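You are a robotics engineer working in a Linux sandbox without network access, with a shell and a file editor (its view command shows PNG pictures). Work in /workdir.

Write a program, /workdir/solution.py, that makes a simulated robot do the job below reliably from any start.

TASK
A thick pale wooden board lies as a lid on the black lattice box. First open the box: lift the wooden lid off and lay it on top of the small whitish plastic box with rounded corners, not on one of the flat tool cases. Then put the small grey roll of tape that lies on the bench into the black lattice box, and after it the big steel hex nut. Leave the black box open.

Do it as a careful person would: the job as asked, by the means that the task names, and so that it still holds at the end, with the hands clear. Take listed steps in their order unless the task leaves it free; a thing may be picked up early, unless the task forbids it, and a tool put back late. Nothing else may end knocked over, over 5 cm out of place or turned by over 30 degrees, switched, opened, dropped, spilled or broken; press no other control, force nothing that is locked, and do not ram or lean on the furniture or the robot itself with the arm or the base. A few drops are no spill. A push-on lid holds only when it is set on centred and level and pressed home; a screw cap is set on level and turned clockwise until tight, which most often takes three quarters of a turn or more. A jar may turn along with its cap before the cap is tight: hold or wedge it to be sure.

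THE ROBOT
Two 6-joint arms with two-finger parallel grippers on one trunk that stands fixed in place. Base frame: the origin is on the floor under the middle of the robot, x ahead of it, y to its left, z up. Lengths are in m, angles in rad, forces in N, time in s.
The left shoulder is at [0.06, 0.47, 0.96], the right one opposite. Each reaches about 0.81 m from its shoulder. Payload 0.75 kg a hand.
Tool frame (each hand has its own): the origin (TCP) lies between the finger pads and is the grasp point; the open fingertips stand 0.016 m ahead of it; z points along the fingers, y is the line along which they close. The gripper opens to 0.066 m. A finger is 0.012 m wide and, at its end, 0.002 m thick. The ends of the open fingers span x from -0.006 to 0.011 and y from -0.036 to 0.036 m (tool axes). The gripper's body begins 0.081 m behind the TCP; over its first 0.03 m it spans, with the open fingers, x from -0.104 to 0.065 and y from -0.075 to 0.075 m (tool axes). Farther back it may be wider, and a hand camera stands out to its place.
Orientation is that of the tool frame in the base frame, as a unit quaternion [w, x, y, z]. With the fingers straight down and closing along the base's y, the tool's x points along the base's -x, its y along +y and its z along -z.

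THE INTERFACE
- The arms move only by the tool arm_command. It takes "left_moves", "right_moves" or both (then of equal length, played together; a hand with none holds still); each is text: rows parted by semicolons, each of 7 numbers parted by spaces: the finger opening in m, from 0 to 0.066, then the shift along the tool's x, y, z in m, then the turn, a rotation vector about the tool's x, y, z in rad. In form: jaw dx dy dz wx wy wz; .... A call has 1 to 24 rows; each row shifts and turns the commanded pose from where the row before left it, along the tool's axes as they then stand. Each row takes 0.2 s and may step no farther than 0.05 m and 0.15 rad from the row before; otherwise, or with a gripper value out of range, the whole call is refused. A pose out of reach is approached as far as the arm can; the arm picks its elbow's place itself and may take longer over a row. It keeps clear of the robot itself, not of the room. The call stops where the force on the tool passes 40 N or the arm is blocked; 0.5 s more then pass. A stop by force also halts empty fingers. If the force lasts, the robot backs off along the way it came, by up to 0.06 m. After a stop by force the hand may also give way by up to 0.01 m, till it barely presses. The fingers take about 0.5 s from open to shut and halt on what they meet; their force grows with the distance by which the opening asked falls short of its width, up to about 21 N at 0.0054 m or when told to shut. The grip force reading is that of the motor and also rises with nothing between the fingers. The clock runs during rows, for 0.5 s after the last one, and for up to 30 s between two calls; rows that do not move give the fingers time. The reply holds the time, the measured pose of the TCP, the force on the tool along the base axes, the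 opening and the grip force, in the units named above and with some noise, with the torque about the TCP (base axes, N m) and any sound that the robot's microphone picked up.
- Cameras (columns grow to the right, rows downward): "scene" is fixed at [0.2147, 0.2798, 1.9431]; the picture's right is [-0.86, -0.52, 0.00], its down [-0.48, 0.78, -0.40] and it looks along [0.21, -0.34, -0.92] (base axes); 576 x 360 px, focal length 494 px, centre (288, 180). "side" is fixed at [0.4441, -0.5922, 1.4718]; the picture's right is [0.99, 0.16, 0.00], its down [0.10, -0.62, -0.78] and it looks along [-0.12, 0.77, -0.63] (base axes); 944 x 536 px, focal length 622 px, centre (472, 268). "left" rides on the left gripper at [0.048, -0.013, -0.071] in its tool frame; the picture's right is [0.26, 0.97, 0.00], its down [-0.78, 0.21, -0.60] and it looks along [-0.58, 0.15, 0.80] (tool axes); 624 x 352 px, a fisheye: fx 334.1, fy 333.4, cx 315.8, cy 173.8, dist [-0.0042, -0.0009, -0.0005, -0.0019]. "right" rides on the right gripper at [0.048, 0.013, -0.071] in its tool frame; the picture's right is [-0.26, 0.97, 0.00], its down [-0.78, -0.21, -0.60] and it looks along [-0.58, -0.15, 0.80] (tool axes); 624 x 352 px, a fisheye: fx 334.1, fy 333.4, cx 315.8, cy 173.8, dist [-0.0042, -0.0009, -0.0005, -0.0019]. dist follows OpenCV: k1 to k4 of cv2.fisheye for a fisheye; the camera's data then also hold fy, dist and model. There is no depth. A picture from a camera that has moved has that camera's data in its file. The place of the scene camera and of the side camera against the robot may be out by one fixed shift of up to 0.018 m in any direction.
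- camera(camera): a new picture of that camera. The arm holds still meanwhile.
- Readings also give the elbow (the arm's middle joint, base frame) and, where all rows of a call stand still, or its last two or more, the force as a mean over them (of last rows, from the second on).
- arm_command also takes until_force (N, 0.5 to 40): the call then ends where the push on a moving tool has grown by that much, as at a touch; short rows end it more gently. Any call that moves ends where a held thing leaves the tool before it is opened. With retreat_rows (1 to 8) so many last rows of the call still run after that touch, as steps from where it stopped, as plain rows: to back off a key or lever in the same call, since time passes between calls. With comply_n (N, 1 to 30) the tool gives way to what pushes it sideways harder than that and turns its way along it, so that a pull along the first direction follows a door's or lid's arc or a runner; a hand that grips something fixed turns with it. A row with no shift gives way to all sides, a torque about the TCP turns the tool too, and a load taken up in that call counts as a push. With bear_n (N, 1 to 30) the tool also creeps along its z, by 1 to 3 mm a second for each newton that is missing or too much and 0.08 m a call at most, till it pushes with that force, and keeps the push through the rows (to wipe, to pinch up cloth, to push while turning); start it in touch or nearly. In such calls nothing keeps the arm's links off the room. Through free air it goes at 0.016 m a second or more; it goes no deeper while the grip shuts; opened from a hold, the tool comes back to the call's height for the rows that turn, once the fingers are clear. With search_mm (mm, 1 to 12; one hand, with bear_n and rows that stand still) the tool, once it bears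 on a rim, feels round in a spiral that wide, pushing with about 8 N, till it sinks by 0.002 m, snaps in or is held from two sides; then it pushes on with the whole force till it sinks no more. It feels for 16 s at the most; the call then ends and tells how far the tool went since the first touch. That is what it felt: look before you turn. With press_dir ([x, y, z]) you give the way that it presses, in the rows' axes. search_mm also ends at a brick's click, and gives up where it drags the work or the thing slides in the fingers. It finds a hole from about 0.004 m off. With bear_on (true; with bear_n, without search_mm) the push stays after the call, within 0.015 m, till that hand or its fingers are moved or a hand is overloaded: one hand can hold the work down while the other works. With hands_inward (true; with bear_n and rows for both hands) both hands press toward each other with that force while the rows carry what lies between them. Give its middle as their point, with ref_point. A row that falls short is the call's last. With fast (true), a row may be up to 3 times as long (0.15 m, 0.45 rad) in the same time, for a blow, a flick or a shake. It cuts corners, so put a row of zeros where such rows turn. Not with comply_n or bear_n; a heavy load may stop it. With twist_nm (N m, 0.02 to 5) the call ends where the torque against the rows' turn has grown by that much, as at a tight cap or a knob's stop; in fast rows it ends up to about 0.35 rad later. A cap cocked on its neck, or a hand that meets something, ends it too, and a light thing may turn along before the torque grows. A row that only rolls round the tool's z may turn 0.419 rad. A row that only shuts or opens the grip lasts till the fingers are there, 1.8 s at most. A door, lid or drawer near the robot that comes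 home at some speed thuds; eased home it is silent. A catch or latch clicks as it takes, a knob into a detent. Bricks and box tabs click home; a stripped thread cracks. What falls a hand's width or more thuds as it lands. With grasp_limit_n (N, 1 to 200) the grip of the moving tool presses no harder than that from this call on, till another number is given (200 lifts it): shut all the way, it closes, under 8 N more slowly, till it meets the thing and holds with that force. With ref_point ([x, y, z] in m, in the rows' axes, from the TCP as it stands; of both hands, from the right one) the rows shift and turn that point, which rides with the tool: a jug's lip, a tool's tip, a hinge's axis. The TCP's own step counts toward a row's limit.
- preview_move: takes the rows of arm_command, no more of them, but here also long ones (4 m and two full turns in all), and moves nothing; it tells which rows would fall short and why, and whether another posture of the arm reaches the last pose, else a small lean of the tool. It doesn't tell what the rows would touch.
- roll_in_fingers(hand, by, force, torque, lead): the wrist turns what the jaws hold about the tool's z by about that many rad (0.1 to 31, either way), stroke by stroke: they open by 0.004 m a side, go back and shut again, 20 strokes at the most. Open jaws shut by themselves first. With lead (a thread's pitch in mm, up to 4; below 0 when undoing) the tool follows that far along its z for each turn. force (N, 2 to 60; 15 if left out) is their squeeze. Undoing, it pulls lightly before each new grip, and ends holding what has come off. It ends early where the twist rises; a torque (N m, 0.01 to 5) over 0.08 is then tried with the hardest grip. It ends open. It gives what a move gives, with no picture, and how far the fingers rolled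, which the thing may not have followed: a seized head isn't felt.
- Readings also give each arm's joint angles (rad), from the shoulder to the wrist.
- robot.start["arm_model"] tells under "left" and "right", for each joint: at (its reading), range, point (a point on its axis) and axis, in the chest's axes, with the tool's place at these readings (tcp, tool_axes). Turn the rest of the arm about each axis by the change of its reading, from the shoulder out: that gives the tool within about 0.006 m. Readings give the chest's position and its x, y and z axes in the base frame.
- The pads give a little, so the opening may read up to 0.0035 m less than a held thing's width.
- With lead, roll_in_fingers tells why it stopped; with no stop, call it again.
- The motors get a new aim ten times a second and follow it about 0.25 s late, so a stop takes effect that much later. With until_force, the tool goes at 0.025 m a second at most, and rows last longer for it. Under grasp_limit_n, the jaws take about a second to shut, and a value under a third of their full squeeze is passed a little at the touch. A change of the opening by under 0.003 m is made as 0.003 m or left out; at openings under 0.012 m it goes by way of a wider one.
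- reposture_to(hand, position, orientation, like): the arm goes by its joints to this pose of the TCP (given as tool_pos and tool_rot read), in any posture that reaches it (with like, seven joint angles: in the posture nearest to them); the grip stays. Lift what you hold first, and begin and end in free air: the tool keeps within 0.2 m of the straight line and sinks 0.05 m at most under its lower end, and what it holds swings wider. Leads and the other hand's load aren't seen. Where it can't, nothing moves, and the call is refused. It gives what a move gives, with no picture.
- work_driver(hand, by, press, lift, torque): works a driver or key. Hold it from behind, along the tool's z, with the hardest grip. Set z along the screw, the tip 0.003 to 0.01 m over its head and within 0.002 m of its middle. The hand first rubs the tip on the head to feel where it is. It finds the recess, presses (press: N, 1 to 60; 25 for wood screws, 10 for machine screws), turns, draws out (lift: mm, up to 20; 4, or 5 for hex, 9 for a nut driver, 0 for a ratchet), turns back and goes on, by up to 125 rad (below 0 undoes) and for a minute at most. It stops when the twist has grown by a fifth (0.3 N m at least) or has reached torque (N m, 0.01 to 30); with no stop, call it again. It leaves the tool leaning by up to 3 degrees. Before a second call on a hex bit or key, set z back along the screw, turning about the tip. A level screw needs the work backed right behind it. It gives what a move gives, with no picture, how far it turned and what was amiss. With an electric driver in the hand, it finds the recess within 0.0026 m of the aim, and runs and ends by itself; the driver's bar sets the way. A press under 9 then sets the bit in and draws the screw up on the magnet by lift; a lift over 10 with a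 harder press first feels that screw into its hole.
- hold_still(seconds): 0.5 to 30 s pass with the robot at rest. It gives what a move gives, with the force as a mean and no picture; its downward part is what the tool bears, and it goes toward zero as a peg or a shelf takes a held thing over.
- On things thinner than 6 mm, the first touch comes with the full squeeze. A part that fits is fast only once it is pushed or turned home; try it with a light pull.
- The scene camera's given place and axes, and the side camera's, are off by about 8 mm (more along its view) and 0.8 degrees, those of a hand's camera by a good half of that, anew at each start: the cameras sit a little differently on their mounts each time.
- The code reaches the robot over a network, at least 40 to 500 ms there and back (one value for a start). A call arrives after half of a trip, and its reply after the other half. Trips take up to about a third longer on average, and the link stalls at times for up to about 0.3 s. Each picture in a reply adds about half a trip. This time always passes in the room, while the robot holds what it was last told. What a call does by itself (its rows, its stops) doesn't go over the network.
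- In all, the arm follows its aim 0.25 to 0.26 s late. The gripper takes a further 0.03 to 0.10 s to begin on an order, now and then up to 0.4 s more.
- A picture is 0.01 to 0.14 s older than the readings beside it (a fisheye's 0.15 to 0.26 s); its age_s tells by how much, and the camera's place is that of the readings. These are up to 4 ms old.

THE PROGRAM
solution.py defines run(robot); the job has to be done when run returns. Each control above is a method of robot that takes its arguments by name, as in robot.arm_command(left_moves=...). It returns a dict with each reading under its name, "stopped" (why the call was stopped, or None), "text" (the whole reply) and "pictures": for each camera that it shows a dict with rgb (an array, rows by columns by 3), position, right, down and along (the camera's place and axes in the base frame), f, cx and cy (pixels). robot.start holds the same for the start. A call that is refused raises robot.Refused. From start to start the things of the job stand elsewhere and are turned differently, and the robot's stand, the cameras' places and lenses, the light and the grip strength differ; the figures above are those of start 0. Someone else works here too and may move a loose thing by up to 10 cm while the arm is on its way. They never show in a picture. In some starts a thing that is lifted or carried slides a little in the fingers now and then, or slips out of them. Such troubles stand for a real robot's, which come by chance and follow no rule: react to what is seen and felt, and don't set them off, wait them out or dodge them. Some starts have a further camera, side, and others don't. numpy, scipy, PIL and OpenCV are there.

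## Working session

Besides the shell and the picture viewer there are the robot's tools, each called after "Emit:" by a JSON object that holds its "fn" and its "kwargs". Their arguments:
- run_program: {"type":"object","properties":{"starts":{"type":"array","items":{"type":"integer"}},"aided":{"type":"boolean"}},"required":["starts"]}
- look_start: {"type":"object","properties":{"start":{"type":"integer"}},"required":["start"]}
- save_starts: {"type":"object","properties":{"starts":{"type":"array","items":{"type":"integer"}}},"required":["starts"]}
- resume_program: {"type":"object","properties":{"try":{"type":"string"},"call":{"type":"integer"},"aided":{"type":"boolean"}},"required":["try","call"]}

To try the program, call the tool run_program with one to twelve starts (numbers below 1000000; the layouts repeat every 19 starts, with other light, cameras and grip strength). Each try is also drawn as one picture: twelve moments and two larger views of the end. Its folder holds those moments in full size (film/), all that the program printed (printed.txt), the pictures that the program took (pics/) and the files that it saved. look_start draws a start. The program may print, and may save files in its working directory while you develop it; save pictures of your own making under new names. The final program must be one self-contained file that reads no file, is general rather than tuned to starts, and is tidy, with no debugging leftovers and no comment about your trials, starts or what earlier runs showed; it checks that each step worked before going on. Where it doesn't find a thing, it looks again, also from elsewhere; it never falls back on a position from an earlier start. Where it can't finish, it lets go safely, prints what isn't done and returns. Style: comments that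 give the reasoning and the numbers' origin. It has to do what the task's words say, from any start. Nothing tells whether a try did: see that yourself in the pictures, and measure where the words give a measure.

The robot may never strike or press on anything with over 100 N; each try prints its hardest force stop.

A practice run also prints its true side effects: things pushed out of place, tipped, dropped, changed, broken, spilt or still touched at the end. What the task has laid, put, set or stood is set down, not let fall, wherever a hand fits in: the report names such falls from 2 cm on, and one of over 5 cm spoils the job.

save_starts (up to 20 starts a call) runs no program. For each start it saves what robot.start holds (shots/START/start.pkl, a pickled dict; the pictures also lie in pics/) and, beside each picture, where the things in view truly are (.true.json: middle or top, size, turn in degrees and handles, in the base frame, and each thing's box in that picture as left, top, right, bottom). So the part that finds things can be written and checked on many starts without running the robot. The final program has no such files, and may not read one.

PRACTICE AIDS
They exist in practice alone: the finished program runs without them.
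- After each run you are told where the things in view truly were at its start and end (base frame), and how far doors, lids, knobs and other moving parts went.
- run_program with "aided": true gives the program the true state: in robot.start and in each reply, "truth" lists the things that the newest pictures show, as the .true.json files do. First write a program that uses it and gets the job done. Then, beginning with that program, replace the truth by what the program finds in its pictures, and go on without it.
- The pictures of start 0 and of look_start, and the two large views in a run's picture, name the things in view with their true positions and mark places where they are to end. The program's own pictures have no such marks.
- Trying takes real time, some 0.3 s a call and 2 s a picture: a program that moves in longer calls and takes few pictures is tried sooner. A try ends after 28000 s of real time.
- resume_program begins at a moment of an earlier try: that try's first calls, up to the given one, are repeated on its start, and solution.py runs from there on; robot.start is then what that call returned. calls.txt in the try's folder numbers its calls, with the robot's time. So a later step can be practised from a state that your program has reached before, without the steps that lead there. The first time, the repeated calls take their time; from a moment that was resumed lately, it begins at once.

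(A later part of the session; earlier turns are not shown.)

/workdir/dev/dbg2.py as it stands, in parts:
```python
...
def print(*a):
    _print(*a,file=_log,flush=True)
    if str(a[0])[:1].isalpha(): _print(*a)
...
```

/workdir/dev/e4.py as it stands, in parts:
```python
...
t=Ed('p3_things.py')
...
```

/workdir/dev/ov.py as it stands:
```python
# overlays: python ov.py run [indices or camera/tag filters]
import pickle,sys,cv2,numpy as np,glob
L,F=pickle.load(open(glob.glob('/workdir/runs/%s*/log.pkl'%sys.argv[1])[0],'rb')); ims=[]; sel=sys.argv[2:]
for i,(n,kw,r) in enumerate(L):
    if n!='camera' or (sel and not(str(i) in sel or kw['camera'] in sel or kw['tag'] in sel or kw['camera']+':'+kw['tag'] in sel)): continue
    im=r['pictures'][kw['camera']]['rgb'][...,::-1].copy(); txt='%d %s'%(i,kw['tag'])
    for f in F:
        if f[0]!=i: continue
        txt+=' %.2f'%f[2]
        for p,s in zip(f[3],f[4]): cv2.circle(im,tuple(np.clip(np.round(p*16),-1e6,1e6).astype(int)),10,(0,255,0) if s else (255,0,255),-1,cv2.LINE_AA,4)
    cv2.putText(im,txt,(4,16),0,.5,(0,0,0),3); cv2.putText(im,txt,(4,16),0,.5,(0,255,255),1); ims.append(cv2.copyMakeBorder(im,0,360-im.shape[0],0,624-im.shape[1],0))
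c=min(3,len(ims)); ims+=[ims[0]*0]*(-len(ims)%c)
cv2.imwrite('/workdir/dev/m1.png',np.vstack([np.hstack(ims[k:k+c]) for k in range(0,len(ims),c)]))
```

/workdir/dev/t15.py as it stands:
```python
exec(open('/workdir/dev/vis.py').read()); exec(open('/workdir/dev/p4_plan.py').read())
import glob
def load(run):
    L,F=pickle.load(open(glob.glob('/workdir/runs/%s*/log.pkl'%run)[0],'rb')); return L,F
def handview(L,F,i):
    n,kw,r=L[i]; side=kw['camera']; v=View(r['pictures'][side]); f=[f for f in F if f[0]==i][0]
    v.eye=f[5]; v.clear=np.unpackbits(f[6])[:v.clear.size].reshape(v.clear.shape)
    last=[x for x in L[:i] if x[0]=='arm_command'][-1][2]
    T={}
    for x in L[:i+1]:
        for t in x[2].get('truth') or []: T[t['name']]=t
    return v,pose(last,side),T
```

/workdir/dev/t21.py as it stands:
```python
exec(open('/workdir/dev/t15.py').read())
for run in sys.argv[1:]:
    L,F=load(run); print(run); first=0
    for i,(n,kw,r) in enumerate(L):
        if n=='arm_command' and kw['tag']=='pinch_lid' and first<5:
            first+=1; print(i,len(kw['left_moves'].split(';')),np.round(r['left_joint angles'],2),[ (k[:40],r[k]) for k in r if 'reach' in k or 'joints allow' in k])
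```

Emit:
{"fn": "run_program", "kwargs": {"starts": [15,16,4,2], "aided": true}}

```text
start 15: the program ran to its end; ended at 288 s after 127 calls; force stops 0; side effects: none; picture: runs/028_start15/film.png
truly, at the start (base frame, m): shelf board middle [0.57, 0.13, 0.92], turned 90.0 degrees; screw assortment box middle [0.548, -0.225, 0.855], turned 149.0 degrees; tape roll middle [0.44, 0.0, 0.827], turned 0.0 degrees; plastic basket middle [0.57, 0.13, 0.855], turned 0.0 degrees; hex nut middle [0.415, 0.064, 0.816], turned -160.0 degrees; screwdriver middle [0.384, -0.211, 0.821], turned 80.0 degrees; bundled rag middle [0.409, -0.08, 0.827], turned 0.0 degrees; bundled rain hat middle [0.552, 0.712, 0.856], turned 20.0 degrees; work glove middle [0.477, 0.483, 0.852], turned 100.0 degrees; parts list sheet middle [0.47, 0.97, 0.81], its own corners [[0.377, 0.835, 0.81], [0.577, 0.845, 0.81], [0.563, 1.105, 0.81], [0.363, 1.095, 0.81]], 100% lying open; work glove middle [0.458, 0.478, 0.824], turned 70.0 degrees; cardboard box middle [0.485, -0.45, 0.91], turned 2.0 degrees
truly, at the end (base frame, m): shelf board middle [0.526, -0.211, 0.92], turned 91.0 degrees; screw assortment box middle [0.548, -0.225, 0.855], turned 149.0 degrees; tape roll middle [0.518, 0.134, 0.831], turned 110.0 degrees; plastic basket middle [0.57, 0.13, 0.855], turned 0.0 degrees; hex nut middle [0.602, 0.12, 0.82], turned 172.0 degrees; cardboard box middle [0.485, -0.45, 0.91], turned 2.0 degrees; work glove middle [0.477, 0.483, 0.852], turned 100.0 degrees; work glove middle [0.458, 0.478, 0.824], turned 70.0 degrees; hex bolt middle [0.398, 0.342, 0.817], turned 30.0 degrees; shopping bag middle [0.56, -0.705, 0.974]
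left arm stopped: out of reach
Done: the lid lies on the white box, the tape and the nut in the black box.

start 16: the program ran to its end; ended at 239 s after 107 calls; force stops 0; side effects: none; picture: runs/028_start16/film.png
truly, at the start (base frame, m): shelf board middle [0.47, 0.18, 0.92], turned 90.0 degrees; screw assortment box middle [0.454, -0.052, 0.855], turned 8.0 degrees; tape roll middle [0.34, 0.05, 0.827], turned 0.0 degrees; plastic basket middle [0.47, 0.18, 0.855], turned 0.0 degrees; hex nut middle [0.408, 0.054, 0.816], turned 86.0 degrees; bundled rag middle [0.309, -0.03, 0.827], turned 0.0 degrees; screwdriver middle [0.284, -0.161, 0.821], turned 80.0 degrees; pump guide sheet middle [0.301, 0.264, 0.81], its own corners [[0.246, 0.17, 0.81], [0.366, 0.177, 0.81], [0.355, 0.357, 0.81], [0.235, 0.35, 0.811]], 100% lying open; hex bolt middle [0.298, 0.392, 0.817], turned 30.0 degrees; work glove middle [0.499, 0.328, 0.824], turned 92.0 degrees; heater guide sheet middle [0.67, -0.12, 0.97], its own corners [[0.769, -0.212, 0.97], [0.781, -0.043, 0.97], [0.571, -0.028, 0.97], [0.559, -0.197, 0.97]], 100% lying open; cardboard box middle [0.385, -0.4, 0.91], turned 2.0 degrees; work glove middle [0.377, 0.533, 0.852], turned 100.0 degrees; cardboard box middle [0.67, -0.12, 0.89], turned 0.0 degrees; work glove middle [0.358, 0.528, 0.824], turned 70.0 degrees
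truly, at the end (base frame, m): shelf board middle [0.416, -0.077, 0.92], turned 99.0 degrees; screw assortment box middle [0.454, -0.052, 0.855], turned 8.0 degrees; tape roll middle [0.516, 0.187, 0.831], turned 65.0 degrees; plastic basket middle [0.466, 0.18, 0.855], turned 0.0 degrees; hex nut middle [0.433, 0.168, 0.82], turned -117.0 degrees; work glove middle [0.377, 0.533, 0.852], turned 100.0 degrees; cardboard box middle [0.385, -0.4, 0.91], turned 2.0 degrees; work glove middle [0.358, 0.528, 0.824], turned 70.0 degrees; shopping bag middle [0.46, -0.655, 0.974]; hex bolt middle [0.298, 0.392, 0.817], turned 30.0 degrees; bundled rain hat middle [0.452, 0.762, 0.856], turned 20.0 degrees; pump guide sheet middle [0.301, 0.264, 0.81], its own corners [[0.246, 0.17, 0.81], [0.366, 0.177, 0.81], [0.355, 0.357, 0.81], [0.235, 0.35, 0.811]], 100% lying open; box middle [0.34, -0.835, 0.852], turned 6.0 degrees
Done: the lid lies on the white box, the tape and the nut in the black box.

start 4: the program ran to its end; ended at 229 s after 103 calls; force stops 0; side effects: none; picture: runs/028_start4/film.png
truly, at the start (base frame, m): shelf board middle [0.52, 0.13, 0.92], turned 90.0 degrees; screw assortment box middle [0.543, -0.051, 0.855], turned -87.0 degrees; tape roll middle [0.39, 0.0, 0.827], turned 0.0 degrees; plastic basket middle [0.52, 0.13, 0.855], turned 0.0 degrees; hex nut middle [0.329, 0.049, 0.816], turned -82.0 degrees; bundled rag middle [0.359, -0.08, 0.827], turned 0.0 degrees; screwdriver middle [0.334, -0.211, 0.821], turned 80.0 degrees; bundled rain hat middle [0.502, 0.712, 0.856], turned 20.0 degrees; work glove middle [0.427, 0.483, 0.852], turned 100.0 degrees; pump guide sheet middle [0.351, 0.214, 0.81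], its own corners [[0.296, 0.12, 0.81], [0.416, 0.127, 0.81], [0.405, 0.307, 0.81], [0.285, 0.3, 0.811]], 100% lying open; work glove middle [0.408, 0.478, 0.824], turned 70.0 degrees
truly, at the end (base frame, m): shelf board middle [0.523, -0.06, 0.92], turned 94.0 degrees; screw assortment box middle [0.542, -0.051, 0.855], turned -87.0 degrees; tape roll middle [0.473, 0.107, 0.831], turned -76.0 degrees; plastic basket middle [0.518, 0.13, 0.855], turned 0.0 degrees; hex nut middle [0.529, 0.129, 0.82], turned -95.0 degrees; cardboard box middle [0.435, -0.45, 0.91], turned 2.0 degrees; work glove middle [0.427, 0.483, 0.852], turned 100.0 degrees; work glove middle [0.408, 0.478, 0.824], turned 70.0 degrees; shopping bag middle [0.51, -0.705, 0.974]; bundled rain hat middle [0.502, 0.712, 0.856], turned 20.0 degrees
truly, parts that move: plumbing cupboard door turns from 0 (shut) to 110 (open) degrees: 0 at the start, 0 to 0 on the way, 0 at the end
Done: the lid lies on the white box, the tape and the nut in the black box.

start 2: the program ran to its end; ended at 259 s after 113 calls; force stops 0; side effects: none; picture: runs/028_start2/film.png
truly, at the start (base frame, m): shelf board middle [0.47, 0.13, 0.92], turned 90.0 degrees; screw assortment box middle [0.455, -0.223, 0.855], turned 66.0 degrees; tape roll middle [0.34, 0.0, 0.827], turned 0.0 degrees; plastic basket middle [0.47, 0.13, 0.855], turned 0.0 degrees; hex nut middle [0.256, -0.002, 0.816], turned -114.0 degrees; bundled rain hat middle [0.452, 0.712, 0.856], turned 20.0 degrees; screwdriver middle [0.284, -0.211, 0.821], turned 80.0 degrees; bundled rag middle [0.309, -0.08, 0.827], turned 0.0 degrees; work glove middle [0.377, 0.483, 0.852], turned 100.0 degrees;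 cardboard box middle [0.385, -0.45, 0.91], turned 2.0 degrees; work glove middle [0.358, 0.478, 0.824], turned 70.0 degrees; parts list sheet middle [0.37, 0.97, 0.81], its own corners [[0.277, 0.835, 0.81], [0.477, 0.845, 0.81], [0.463, 1.105, 0.81], [0.263, 1.095, 0.81]], 100% lying open; heater guide sheet middle [0.67, -0.17, 0.97], its own corners [[0.769, -0.262, 0.97], [0.781, -0.093, 0.97], [0.571, -0.078, 0.97], [0.559, -0.247, 0.97]], 100% lying open; bottle middle [0.62, 0.83, 0.875], turned 0.0 degrees; box middle [0.56, 0.99, 0.89], turned 5.0 degrees; cardboard box middle [0.67, -0.17, 0.89], turned 0.0 degrees
truly, at the end (base frame, m): shelf board middle [0.442, -0.217, 0.92], turned 86.0 degrees; screw assortment box middle [0.455, -0.223, 0.855], turned 66.0 degrees; tape roll middle [0.513, 0.141, 0.831], turned 61.0 degrees; plastic basket middle [0.468, 0.13, 0.855], turned 0.0 degrees; hex nut middle [0.435, 0.125, 0.82], turned 5.0 degrees; cardboard box middle [0.385, -0.45, 0.91], turned 2.0 degrees; work glove middle [0.377, 0.483, 0.852], turned 100.0 degrees; work glove middle [0.358, 0.478, 0.824], turned 70.0 degrees; shopping bag middle [0.46, -0.705, 0.974]; hex bolt middle [0.298, 0.342, 0.817], turned 30.0 degrees
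truly, parts that move: plumbing cupboard door turns from 0 (shut) to 110 (open) degrees: 0 at the start, 0 to 0 on the way, 0 at the end
Done: the lid lies on the white box, the tape and the nut in the black box.
```

```bash
cd /workdir; cut -c1-175 runs/028_start15/log.txt | grep -v "locate(next" | sed -n 13,140p
```

```text
  32.1 slide_lid l [583 149 979] err [  1  -2 -13] rot 0.9 F [ 26 -16   3] jaw 0.0659 q2 0.99
  34.2 open_box  l [ 584  148 1086] err [  2  -3 -14] rot 1.3 F [ 9 -3 -3] jaw 0.0659 q2 0.99
  39.4 open_box  l [ 235  554 1149] err [-5 -6  9] rot 2.8 F [ 4  0 -6] jaw 0.0659 q2 1.76
  [15] scene open_box board [483 133 920]/89/0
  EXTRA left hand out of reach, approached as far as the arm can row 5 (row 5: the arm can't take that pose from this posture; short by 0.006 m and 0.035 rad)
left arm stopped: out of reach
  50.8 pinch_lid l [ 416  301 1035] err [0 0 0] rot 0.0 F [1 2 7] jaw 0.0659 q2 2.39
  52.5 open_box  l [ 417  304 1093] err [ 1  3 -7] rot 1.1 F [  1  -2 -10] jaw 0.0659 q2 2.23
  59.7 open_box  l [ 241  556 1141] err [ 1 -4  1] rot 2.0 F [ -6  -4 -11] jaw 0.0659 q2 1.76
  [21] scene open_box
  72.9 pinch_lid l [ 383  257 1028] err [ 1  1 -2] rot 0.8 F [3 3 9] jaw 0.0659 q2 2.55
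  75.3 pinch_lid l [383 255 980] err [ 1 -1  0] rot 0.8 F [ 0 -2  9] jaw 0.0659 q2 2.63
  [25] left pinch_lid
      measure |n|0.7 [ 0 -2] off [-0.7 -0.3  0.3  2.6  0.1  0.5] step [-1  0  0] as board [481 138 920] yaw 90 tilt 1 score 0.57 share 0.65 true err [-2  5  0] yaw 1
  79.9 pinch_lid l [383 253 920] err [ 1 -1  0] rot 0.4 F [-8  1 10] jaw 0.0659 q2 2.63
  [27] left pinch_lid
      measure |n|0.5 [0 0] off [-0.8 -0.4  0.5  2.5 -0.4  0.3] step [-1 -1  1] as board [481 139 918] yaw 90 tilt 1 score 0.53 share 0.71 true err [-2  6 -2] yaw 1
  84.2 pinch_lid l [427 201 921] err [1 2 1] rot 0.3 F [-9  7  5] jaw 0.0659 q2 2.42
  [29] left pinch_lid
      measure |n|2.0 [-3  0] off [-0.1  0.1 -0.3  2.9 -0.3  0.2] step [6 2 0] as board [470 136 920] yaw 90 tilt 0 score 0.64 share 0.47 true err [-13   3   0] yaw 1
  87.0 pinch_lid l [438 181 918] err [ 0  1 -2] rot 0.3 F [-9  6  7] jaw 0.0659 q2 2.35
  88.5 grip 0 [439 180 922] opening 0.0405 force 33.0
  91.6 carry_lid l [434 181 969] err [ -4   0 -22] rot 3.5 F [  0   2 -22] jaw 0.0399 q2 2.36
  93.0 carry_lid l [439 181 989] err [ 1  1 -1] rot 0.2 F [  0  -2 -21] jaw 0.0399 q2 2.34
  [34] scene watch_lid board [485 132 985]/90/3
      fit [4 1 0] board [481 139 987] yaw 90 tilt 2 score 0.85 share 0.88 true err [-4  7  2] yaw 0
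  96.7 carry_lid l [ 469  166 1018] err [0 2 0] rot 0.3 F [ -9   6 -13] jaw 0.0399 q2 2.20
  99.1 carry_lid l [442 116 992] err [ 0  0 -3] rot 0.8 F [-6  6 -1] jaw 0.0399 q2 2.20
 101.5 carry_lid l [ 468   94 1026] err [-2 -2  1] rot 0.4 F [ -8   7 -11] jaw 0.0399 q2 2.04
 104.0 carry_lid l [429  45 991] err [ 1  0 -3] rot 0.4 F [-7  9 -1] jaw 0.0399 q2 2.04
 106.3 carry_lid l [ 449   21 1026] err [-1 -1  1] rot 0.5 F [ -8  10 -12] jaw 0.0399 q2 1.89
 108.8 carry_lid l [396 -23 993] err [ 0 -1 -1] rot 0.4 F [-4  8 -2] jaw 0.0399 q2 1.89
  [41] scene watch_lid board [443 -70 985]/92/3
      fit [-1  6  0] board [438 -59 991] yaw 92 tilt 2 score 0.76 share 0.85 true err [-5 11  6] yaw -0
 111.5 carry_lid l [ 412  -50 1030] err [-1 -1  1] rot 0.1 F [ -7  12 -12] jaw 0.0399 q2 1.73
 113.5 carry_lid l [412 -56 993] err [-2 -2 -2] rot 0.4 F [-4  7 -1] jaw 0.0399 q2 1.73
 115.8 carry_lid l [ 424  -79 1028] err [-3 -1 -2] rot 0.6 F [ -7  13 -12] jaw 0.0399 q2 1.58
 117.5 carry_lid l [427 -82 996] err [-1 -1  0] rot 0.4 F [-6 10 -2] jaw 0.0399 q2 1.57
 119.8 carry_lid l [ 442 -101 1039] err [3 1 1] rot 0.5 F [-10  15 -11] jaw 0.0409 q2 1.42
 121.8 carry_lid l [ 445 -106  993] err [ 0  0 -1] rot 0.2 F [-6  9 -2] jaw 0.0412 q2 1.41
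  [48] scene watch_lid board [ 496 -160  977]/91/10
      fit [ 1  2 -1] board [ 489 -139  990] yaw 92 tilt 5 score 0.78 share 0.85 true err [-7 21 13] yaw 1
 124.6 carry_lid l [ 455 -122 1029] err [ 0  0 -3] rot 0.5 F [-6  6 -8] jaw 0.0412 q2 1.28
 126.4 carry_lid l [ 459 -126  978] err [ 2  1 -2] rot 0.6 F [-10  16  -1] jaw 0.0412 q2 1.27
 128.7 carry_lid l [ 470 -140 1023] err [3 1 3] rot 0.6 F [-12  18  -8] jaw 0.0412 q2 1.12
 130.4 carry_lid l [ 467 -147  979] err [-1 -1  0] rot 0.3 F [-8 12 -2] jaw 0.0412 q2 1.12
  [53] scene watch_lid board [ 517 -202  962]/91/10
      fit [-1  1 -1] board [ 509 -179  976] yaw 91 tilt 5 score 0.82 share 0.84 true err [-8 23 14] yaw 0
 133.0 carry_lid l [ 473 -157 1012] err [0 0 1] rot 0.4 F [-15  19  -8] jaw 0.0412 q2 1.01
 134.9 carry_lid l [ 479 -158  960] err [3 2 1] rot 0.3 F [-7 11 -2] jaw 0.0412 q2 1.01
  [56] scene watch_lid board [ 530 -212  942]/91/10
      fit [ 0  1 -1] board [ 521 -189  957] yaw 92 tilt 5 score 0.83 share 0.84 true err [-9 23 15] yaw 1
 137.8 lay_lid   l [ 479 -158  941] err [ 1 -1 21] rot 2.3 F [-10  12   3] jaw 0.0399 q2 1.00
 139.4 lay_lid   l [ 477 -158  927] err [ 0 -2  7] rot 0.8 F [ 0 -3  4] jaw 0.0412 q2 1.00
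 140.8 grip 0.05 [ 477 -158  922] opening 0.051 force 3.6
 142.1 grip 0.066 [ 477 -158  918] opening 0.0659 force 0.1
 143.4 lay_lid   l [ 476 -156  915] err [ 0 -1 -7] rot 0.9 F [ 16 -22  -7] jaw 0.0659 q2 1.02
 144.7 lay_lid   l [ 474 -150  916] err [  1   1 -14] rot 1.2 F [ 16 -22 -10] jaw 0.0659 q2 1.06
 146.0 lay_lid   l [ 470 -146  924] err [  1   0 -14] rot 1.2 F [ 15 -21  -9] jaw 0.0659 q2 1.11
 147.5 lay_lid   l [ 458 -135  927] err [  0  -1 -13] rot 1.2 F [ 15 -22  -8] jaw 0.0659 q2 1.22
 149.6 lay_lid   l [ 430 -101  937] err [ 1 -1 -8] rot 0.9 F [ 11 -18  -8] jaw 0.0659 q2 1.48
 152.1 open_box  l [ 430 -102 1089] err [  1  -3 -11] rot 1.0 F [ 0 -1 -7] jaw 0.0659 q2 1.33
 162.4 open_box  l [ 234  555 1149] err [-6 -5  9] rot 2.4 F [8 2 6] jaw 0.0659 q2 1.76
  [69] scene open_box board [ 526 -211  920]/91/0
      fit [-1  1  0] board [ 521 -197  920] yaw 91 tilt 0 score 0.83 share 1.00 true err [-5 14  0] yaw -0
      fit [-7  2 -9] board [ 540 -260  821] yaw 90 tilt 0 score 0.48 share 1.00 true err [ 14 -49 -99] yaw -1
  [70] scene stow
 172.7 pick      l [ 414   28 1019] err [  1   0 -11] rot 0.9 F [-15  17  -6] jaw 0.0659 q2 1.02
 175.2 pick      l [412  26 937] err [ 0 -1 -1] rot 0.4 F [ 4 -3  7] jaw 0.0659 q2 1.03
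  [74] left pick
 177.7 pick      l [427  18 886] err [4 2 2] rot 0.5 F [-14  16   0] jaw 0.0319 q2 1.02
 178.8 pick      l [424  17 878] err [ 1  0 -6] rot 0.1 F [ 18 -19   1] jaw 0.0319 q2 1.05
 179.8 pick      l [421  18 878] err [-2  2 -6] rot 0.8 F [ 1 -2 -8] jaw 0.0319 q2 1.05
 180.9 pick      l [421  17 884] err [-2  0  0] rot 0.4 F [ 8 -8 -5] jaw 0.0319 q2 1.04
  [79] left pick
 184.2 pick      l [424   7 852] err [ 2 -2  8] rot 1.1 F [-18  21  -1] jaw 0.0319 q2 0.91
 185.5 pick      l [421   8 843] err [-1  0 -1] rot 0.4 F [ 2 -3  5] jaw 0.0319 q2 0.91
 187.0 grip 0 [420   9 842] opening 0.0113 force 33.0
 190.3 pick      l [421  27 938] err [-2  1 -5] rot 1.1 F [ 12 -17  -2] jaw 0.0113 q2 1.03
 193.2 set_in    l [ 427   23 1016] err [ 3 -2  6] rot 1.4 F [ 11 -12   0] jaw 0.0113 q2 1.01
 197.7 set_in    l [ 515  130 1008] err [-2  1 -2] rot 0.5 F [-16   8  -4] jaw 0.0109 q2 1.06
 199.4 set_in    l [519 130 965] err [2 1 0] rot 0.4 F [-22  13  -7] jaw 0.0109 q2 0.99
  [87] left set_in tape [514 142 945]/91/93
      measure |n|1.2 [ 6 -2] off [-0.3 -0.1  0.   3.  -0.1 -0.1] step [-3  0  0] as black box [573 138 855] yaw 0 tilt 0 score 0.76 share 0.23 true err [3 8 0] yaw 0
 203.1 set_in    l [523 129 885] err [0 1 0] rot 0.3 F [-21  13  -2] jaw 0.0109 q2 1.01
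 205.2 set_in    l [522 124 861] err [-1 -3  4] rot 0.2 F [ 4 -3  6] jaw 0.0109 q2 1.04
 206.7 grip 0.032 [521 125 857] opening 0.0319 force 0.0
 209.0 set_in    l [525 127 918] err [ 2 -1  2] rot 0.6 F [ 5 -3 -7] jaw 0.0319 q2 1.01
  [92] left seen_inside tape [518 134 831]/110/90
 212.5 stow      l [ 521  127 1103] err [-1  0  3] rot 0.4 F [ 0 -1 -7] jaw 0.0319 q2 1.03
 217.4 stow      l [ 236  556 1145] err [-4 -4  5] rot 1.7 F [ 2  0 -9] jaw 0.0659 q2 1.76
  [95] scene stow
 224.7 pick      l [ 405   78 1011] err [  5   1 -19] rot 2.2 F [-15  19  -9] jaw 0.0659 q2 1.00
 227.3 pick      l [399  75 924] err [-1 -2 -4] rot 0.3 F [ 3 -4  7] jaw 0.0659 q2 1.25
 228.7 pick      l [402  80 924] err [ 2  3 -5] rot 0.8 F [ 12 -15   2] jaw 0.0659 q2 1.25
 229.7 pick      l [400  78 924] err [ 0  1 -4] rot 0.7 F [ 6 -7 -4] jaw 0.0659 q2 1.25
 230.9 pick      l [400  78 925] err [ 0  1 -3] rot 0.6 F [-1  0 -8] jaw 0.0659 q2 1.25
  [101] left pick
 235.0 pick      l [415  72 883] err [0 0 7] rot 0.5 F [-13  13   1] jaw 0.0439 q2 1.24
 236.1 pick      l [416  72 877] err [1 0 1] rot 0.6 F [-8  9  3] jaw 0.0439 q2 1.25
  [104] left pick
 238.9 pick      l [422  72 832] err [ 0  2 -3] rot 0.7 F [-8  8  1] jaw 0.0439 q2 1.26
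 240.4 pick      l [423  70 835] err [2 1 1] rot 0.4 F [-1  2 -6] jaw 0.0439 q2 1.25
 242.0 grip 0 [423  70 836] opening 0.0256 force 33.2
 244.8 pick      l [404  73 929] err [-3  1 -5] rot 0.8 F [-2  2 -9] jaw 0.0256 q2 1.18
 247.8 set_in    l [ 407   73 1011] err [0 1 1] rot 0.7 F [ -1   1 -10] jaw 0.0256 q2 1.01
 251.4 set_in    l [ 600  128 1011] err [ 0 -2  1] rot 0.2 F [-21  13  -5] jaw 0.0256 q2 1.02
 253.4 set_in    l [600 131 947] err [0 2 0] rot 0.4 F [-23  14  -4] jaw 0.0256 q2 1.00
  [112] left set_in nut [601 123 930]/172/24
      measure |n|1.8 [ 4 -5] off [-0.5 -0.3  0.6  2.6 -0.4  0.7] step [-3 -2 -1] as black box [570 137 856] yaw 2 tilt 0 score 0.79 share 0.29 true err [0 7 1] yaw 2
 256.7 set_in    l [606 124 870] err [1 0 2] rot 0.7 F [-3  2  5] jaw 0.0256 q2 1.04
 258.8 set_in    l [603 125 841] err [-1  0  1] rot 0.2 F [-25  14   2] jaw 0.0256 q2 0.94
 260.3 grip 0.044 [603 125 839] opening 0.0437 force 0.1
 262.6 set_in    l [606 125 890] err [ 2  1 -7] rot 0.7 F [ 17 -12  -4] jaw 0.0437 q2 0.98
  [117] left seen_inside nut [602 120 820]/172/0
 266.3 stow      l [ 605  126 1105] err [1 1 5] rot 0.5 F [ 1  0 -7] jaw 0.0437 q2 1.03
 271.6 stow      l [ 241  556 1137] err [ 1 -4 -3] rot 1.0 F [ -7  -5 -12] jaw 0.0655 q2 1.78
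  [120] scene stow
 277.6 look_into l [579 160 979] err [ 1  3 -6] rot 1.3 F [-21  13  -5] jaw 0.0655 q2 0.97
  [122] left seen_inside
 279.9 look_into l [500 156 995] err [ 1 -1 10] rot 1.8 F [ 22 -15   3] jaw 0.0655 q2 1.04
  [124] left seen_inside
 282.8 finish    l [ 498  156 1099] err [-1 -1 -1] rot 0.3 F [ 4 -2 -3] jaw 0.0655 q2 1.02
 287.5 finish    l [ 234  556 1145] err [-6 -4  5] rot 1.6 F [ 1 -1 -8] jaw 0.0655 q2 1.77
  [127] scene finish
      fit [-1  1  3] board [ 521 -196  923] yaw 91 tilt 0 score 0.84 share 1.00 true err [-5 15  3] yaw -0
      fit [-6  2 -9] board [ 540 -260  821] yaw 91 tilt 0 score 0.48 share 1.00 true err [ 14 -49 -99] yaw -0
Done: the lid lies on the white box, the tape and the nut in the black box.
```

View /workdir/runs/028_start16/film.png

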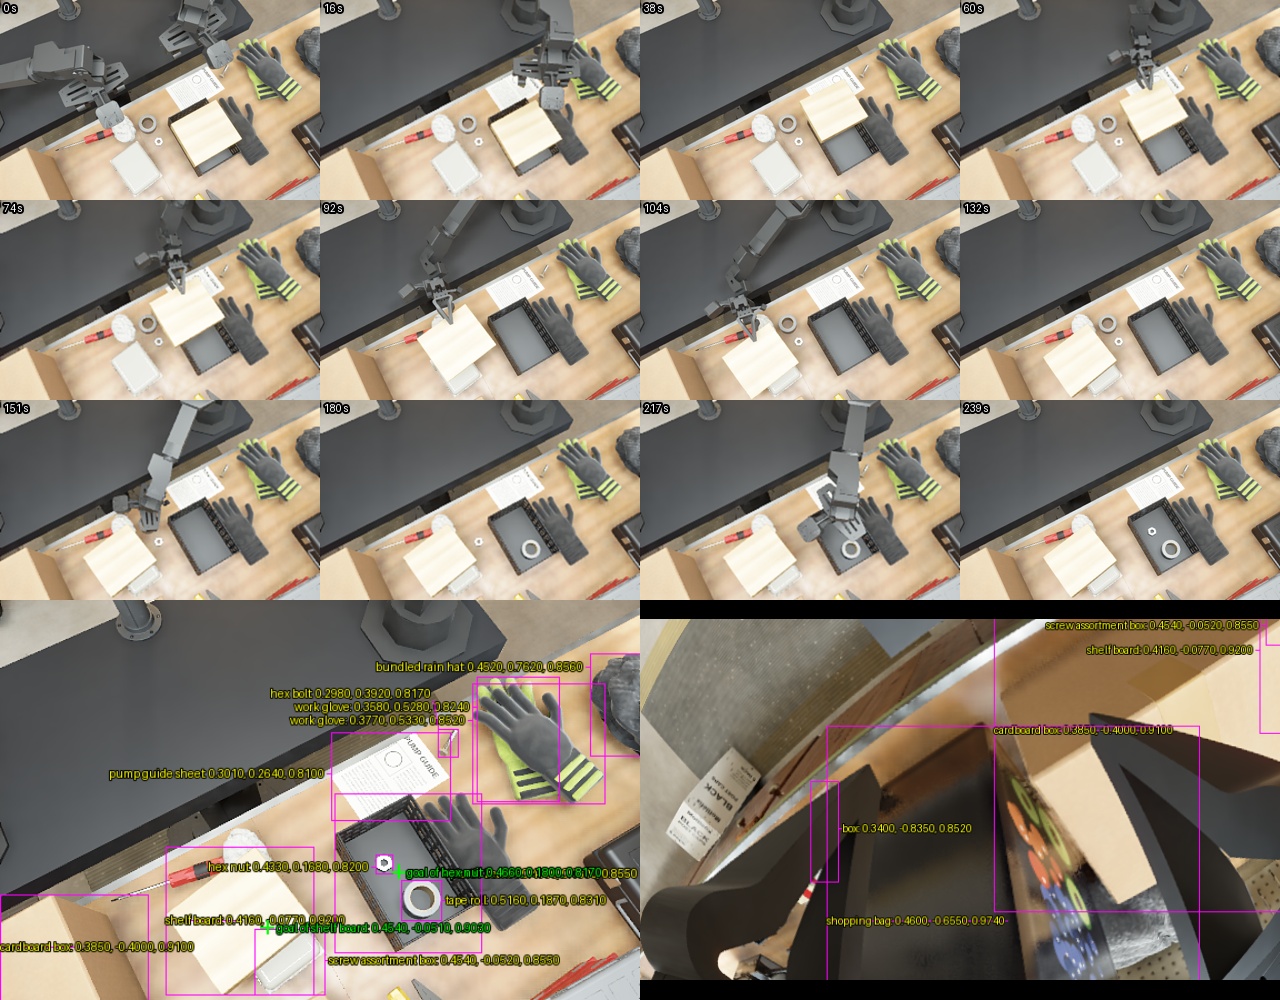

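```bash
cd /workdir; grep -A1 seen_inside runs/028_*/log.txt | grep locate | cut -c10-150; cut -c1-175 runs/028_start16/log.txt | grep -E -A2 "watch_lid|lay_lid" | tail -24; cd dev; python t21.py 028_start15 | cut -c1-100
```

```text
start15/log.txt-      locate(next 0.27) tape [521 142 832] yaw 0 tilt 0 score 0.51 share 0.82 true err [3 8 1] yaw 0
start15/log.txt-      locate(next 0.27) nut [602 126 822] yaw 23 tilt 0 score 0.37 share 0.31 true err [0 6 2] yaw 1
start15/log.txt-      locate(next 0.27) nut [598  66 823] yaw 19 tilt 0 score 0.28 share 0.56 true err [ -4 -54   3] yaw -3
start15/log.txt-      locate(next 0.29) nut [598 131 825] yaw 18 tilt 0 score 0.70 share 1.00 true err [-4 11  5] yaw -4
start16/log.txt-      locate(next 0.22) tape [513 188 836] yaw -0 tilt 0 score 0.60 share 0.94 true err [-3  1  5] yaw 0
start16/log.txt-      locate(next 0.00) nut [433 168 823] yaw 33 tilt 0 score 0.75 share 1.00 true err [0 0 3] yaw -0
start2/log.txt-      locate(next 0.25) tape [514 149 834] yaw 0 tilt 0 score 0.53 share 0.88 true err [1 8 3] yaw 0
start2/log.txt-      locate(next 0.25) nut [433 132 823] yaw 35 tilt 0 score 0.61 share 1.00 true err [-2  7  3] yaw 0
start4/log.txt-      locate(next 0.27) tape [471 110 835] yaw 0 tilt 0 score 0.51 share 0.64 true err [-2  3  4] yaw 0
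start4/log.txt-      locate(next 0.27) nut [532 135 822] yaw -5 tilt 0 score 0.51 share 0.88 true err [3 6 2] yaw -0
      locate(next 0.36) white box [456 -47 859] yaw 9 tilt 0 score 0.63 share 0.94 true err [2 5 4] yaw 1
--
  [39] scene watch_lid board [409 -13 989]/98/6
      fit [-1  1  0] board [412 -10 992] yaw 98 tilt 2 score 0.72 share 0.93 true err [3 3 3] yaw 0
      locate(next 0.35) white box [457 -49 862] yaw 9 tilt 0 score 0.53 share 0.57 true err [3 3 7] yaw 1
--
  [44] scene watch_lid board [423 -56 968]/98/10
      fit [3 1 0] board [427 -52 975] yaw 99 tilt 3 score 0.70 share 0.92 true err [4 4 7] yaw 1
      locate(next 0.35) white box [457 -48 859] yaw 9 tilt 0 score 0.49 share 0.32 true err [3 4 4] yaw 1
--
  [47] scene watch_lid board [423 -74 948]/98/9
      fit [0 1 0] board [427 -69 955] yaw 99 tilt 2 score 0.66 share 0.90 true err [4 5 7] yaw 1
      locate(next 0.36) white box [457 -48 859] yaw 9 tilt 0 score 0.49 share 0.34 true err [3 4 4] yaw 1
 106.0 lay_lid   l [356 -68 933] err [-1 -4 13] rot 1.9 F [-4 18  3] jaw 0.0397 q2 1.33
 107.5 lay_lid   l [353 -68 922] err [-5 -4  2] rot 0.8 F [-2 15  9] jaw 0.0406 q2 1.33
 109.8 grip 0.05 [353 -68 922] opening 0.0508 force 0.0
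 111.2 grip 0.066 [353 -68 922] opening 0.0658 force 0.1
 112.4 lay_lid   l [351 -65 915] err [-5 -1 -8] rot 0.7 F [  4 -10  -4] jaw 0.0658 q2 1.34
 113.6 lay_lid   l [346 -63 915] err [ -4   1 -15] rot 1.5 F [  5 -20 -10] jaw 0.0658 q2 1.35
 114.9 lay_lid   l [340 -62 924] err [ -4   0 -15] rot 1.5 F [  5 -21  -9] jaw 0.0658 q2 1.37
 116.3 lay_lid   l [324 -58 925] err [ -4   1 -16] rot 1.1 F [  4 -21  -8] jaw 0.0658 q2 1.41
 118.3 lay_lid   l [281 -50 933] err [ -4   1 -13] rot 1.0 F [  3 -20  -9] jaw 0.0658 q2 1.47
 120.7 open_box  l [ 281  -53 1086] err [ -3  -2 -14] rot 1.5 F [ 2  1 -9] jaw 0.0658 q2 1.33
 131.7 open_box  l [ 237  560 1143] err [-3  0  3] rot 1.8 F [10  4  7] jaw 0.0658 q2 1.77
028_start15
16 24 [ 0.18 -0.4   0.    2.22  0.42  0.53 -1.78] [("left joints allow a turn about the tool'", [1.2
17 13 [ 0.42 -0.36  0.    2.39  0.32  0.04 -1.75] [('left hand out of reach, approached as fa', "row
22 24 [ 0.18 -0.4   0.    2.22  0.44  0.54 -1.75] [("left joints allow a turn about the tool'", [1.2
23 13 [ 0.66 -0.34  0.    2.55  0.53 -0.39 -1.98] [("left joints allow a turn about the tool'", [1.0
24 8 [ 0.65 -0.18  0.    2.62  0.3  -0.6  -1.74] [("left joints allow a turn about the tool'", [1.22
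```

```bash
cd /workdir/dev; python ov.py 028_start15 92 117 122 124 48 56
```

```text
(no output)
```

View /workdir/dev/m1.png

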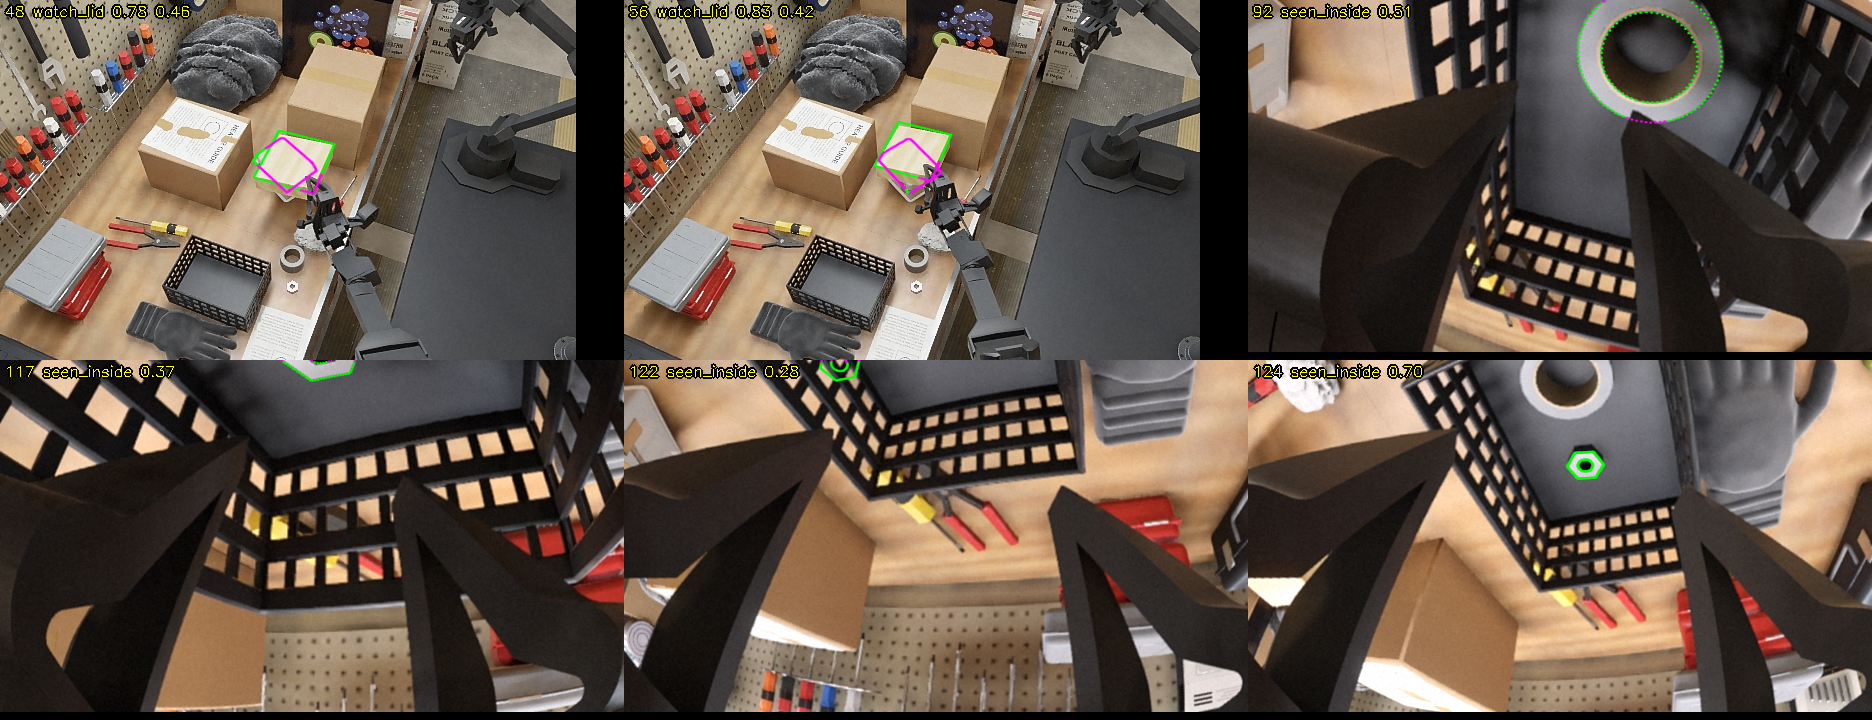

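```bash
cd /workdir; for r in 027_start10 027_start16 028_start4 028_start2; do echo $r; cut -c1-150 runs/$r/log.txt | grep -E -B1 -A2 "watch_lid" | tail -4;  cut -c1-150 runs/$r/log.txt | grep -E "lay_lid|grip 0.05|grip 0.066"|head -6; grep "open_box board" runs/$r/log.txt | tail -1| cut -c1-150; done; python - <<'EOF'
import pickle
L,F=pickle.load(open('/workdir/runs/028_start16/log.pkl','rb'))
print([t for t in L[47][2]['truth'] if 'board' in t['name'][:12] and 'shelf' in t['name']])
EOF
```

```text
027_start10
 100.6 carry_lid l [418 -97 960] err [ 0 -1  0] rot 0.1 F [-6  7 -2] jaw 0.0403 q2 1.52
  [45] scene watch_lid board [ 456 -151  950]/174/6
      fit [ 0 -1 -1] board [ 454 -143  956] yaw -7 tilt 3 score 0.64 share 0.90 true err [-2  8  6] yaw -1
      locate(next 0.43) white box [ 359 -202  859] yaw -179 tilt 0 score 0.48 share 0.72 true err [-105  -31    4] yaw 5
 103.6 lay_lid   l [419 -96 938] err [ 2 -1 18] rot 2.3 F [-12  15   4] jaw 0.04 q2 1.52
 105.1 lay_lid   l [421 -95 925] err [3 1 5] rot 1.1 F [-4  8  8] jaw 0.0415 q2 1.52
 106.5 grip 0.05 [421 -94 920] opening 0.0513 force 2.5
 107.8 grip 0.066 [420 -94 916] opening 0.0661 force 0.0
 110.1 lay_lid   l [411 -71 924] err [ 2  1 -2] rot 0.9 F [ 12 -15  -9] jaw 0.0661 q2 1.64
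 112.4 lay_lid   l [394 -24 934] err [2 1 1] rot 0.8 F [ 10 -12 -10] jaw 0.0661 q2 1.86
  [55] scene open_box board [ 456 -146  920]/173/0 white box [ 464 -172  855]/-4/0
027_start16
  99.3 carry_lid l [366 -61 960] err [-1  0  0] rot 0.3 F [-2 13 -2] jaw 0.0397 q2 1.43
  [47] scene watch_lid board [422 -74 957]/95/2
      fit [0 0 0] board [424 -70 958] yaw 95 tilt 2 score 0.77 share 0.91 true err [2 4 1] yaw 0
      locate(next 0.35) white box [457 -48 859] yaw 8 tilt 0 score 0.49 share 0.35 true err [3 4 4] yaw 0
 101.9 lay_lid   l [366 -62 932] err [ 1 -1 12] rot 1.7 F [-5 16  2] jaw 0.0397 q2 1.43
 103.3 lay_lid   l [362 -63 922] err [-3 -3  2] rot 0.6 F [-2 13  7] jaw 0.0409 q2 1.43
 105.6 grip 0.05 [362 -63 922] opening 0.0508 force 0.1
 107.0 grip 0.066 [362 -63 922] opening 0.0658 force 0.1
 109.1 lay_lid   l [338 -55 910] err [ -3   0 -15] rot 1.4 F [  6 -18 -10] jaw 0.0658 q2 1.49
 111.3 lay_lid   l [289 -41 916] err [ -4   1 -14] rot 1.4 F [  3 -18 -10] jaw 0.0658 q2 1.60
  [57] scene open_box board [419 -76 920]/95/0
028_start4
 100.3 carry_lid l [473 -38 961] err [-1  0  0] rot 0.3 F [-5 11 -1] jaw 0.04 q2 1.41
  [46] scene watch_lid board [527 -58 955]/92/5
      fit [-1  0  0] board [525 -51 959] yaw 93 tilt 2 score 0.86 share 0.87 true err [-2  7  4] yaw 1
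      locate(next 0.38) white box [543 -46 853] yaw 93 tilt 0 score 0.46 share 0.26 true err [ 0  5 -2] yaw -0
 103.2 lay_lid   l [472 -41 935] err [ 0 -2 15] rot 2.1 F [-8 14  1] jaw 0.0398 q2 1.41
 104.7 lay_lid   l [469 -41 924] err [-2 -3  4] rot 1.0 F [-3  2  6] jaw 0.0408 q2 1.41
 106.1 grip 0.05 [468 -41 917] opening 0.0515 force 3.1
 107.4 grip 0.066 [468 -40 913] opening 0.0655 force 0.1
 108.7 lay_lid   l [466 -37 911] err [ -3   1 -12] rot 1.1 F [  8 -18  -9] jaw 0.0657 q2 1.43
 110.0 lay_lid   l [461 -37 920] err [ -4  -1 -15] rot 1.3 F [  8 -17  -8] jaw 0.0655 q2 1.45
  [59] scene open_box board [523 -60 920]/94/0 white box [542 -51 855]/-87/0
028_start2
 118.1 carry_lid l [ 393 -175  958] err [ 1  0 -1] rot 0.2 F [-4  8 -2] jaw 0.0398 q2 1.06
  [52] scene watch_lid board [ 442 -217  958]/85/3
      fit [0 0 0] board [ 446 -209  956] yaw 85 tilt 2 score 0.81 share 0.88 true err [ 4  8 -2] yaw 0
      locate(next 0.38) white box [ 461 -205  847] yaw 66 tilt 0 score 0.48 share 0.20 true err [ 6 18 -8] yaw -0
 120.8 lay_lid   l [ 395 -174  930] err [ 4  0 10] rot 1.3 F [-6 16  1] jaw 0.0398 q2 1.06
 122.6 lay_lid   l [ 394 -174  924] err [2 1 4] rot 1.1 F [ 3 -2  8] jaw 0.0401 q2 1.06
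 124.2 grip 0.05 [ 391 -174  913] opening 0.0506 force 1.5
 125.7 grip 0.066 [ 390 -174  911] opening 0.0658 force 0.1
 127.1 lay_lid   l [ 389 -172  906] err [ -1   1 -16] rot 1.3 F [  7 -15  -4] jaw 0.066 q2 1.08
 128.6 lay_lid   l [ 382 -170  912] err [ -4   0 -27] rot 2.1 F [  8 -23 -11] jaw 0.0658 q2 1.12
  [65] scene open_box board [ 442 -217  920]/86/0
[{'name': 'shelf board', 'centre': [0.423, -0.074, 0.948], 'size': [0.16, 0.14, 0.04], 'yaw': 98.0, 'tilt': 9, 'foot_top_z': [0.914, 0.983]}]
```

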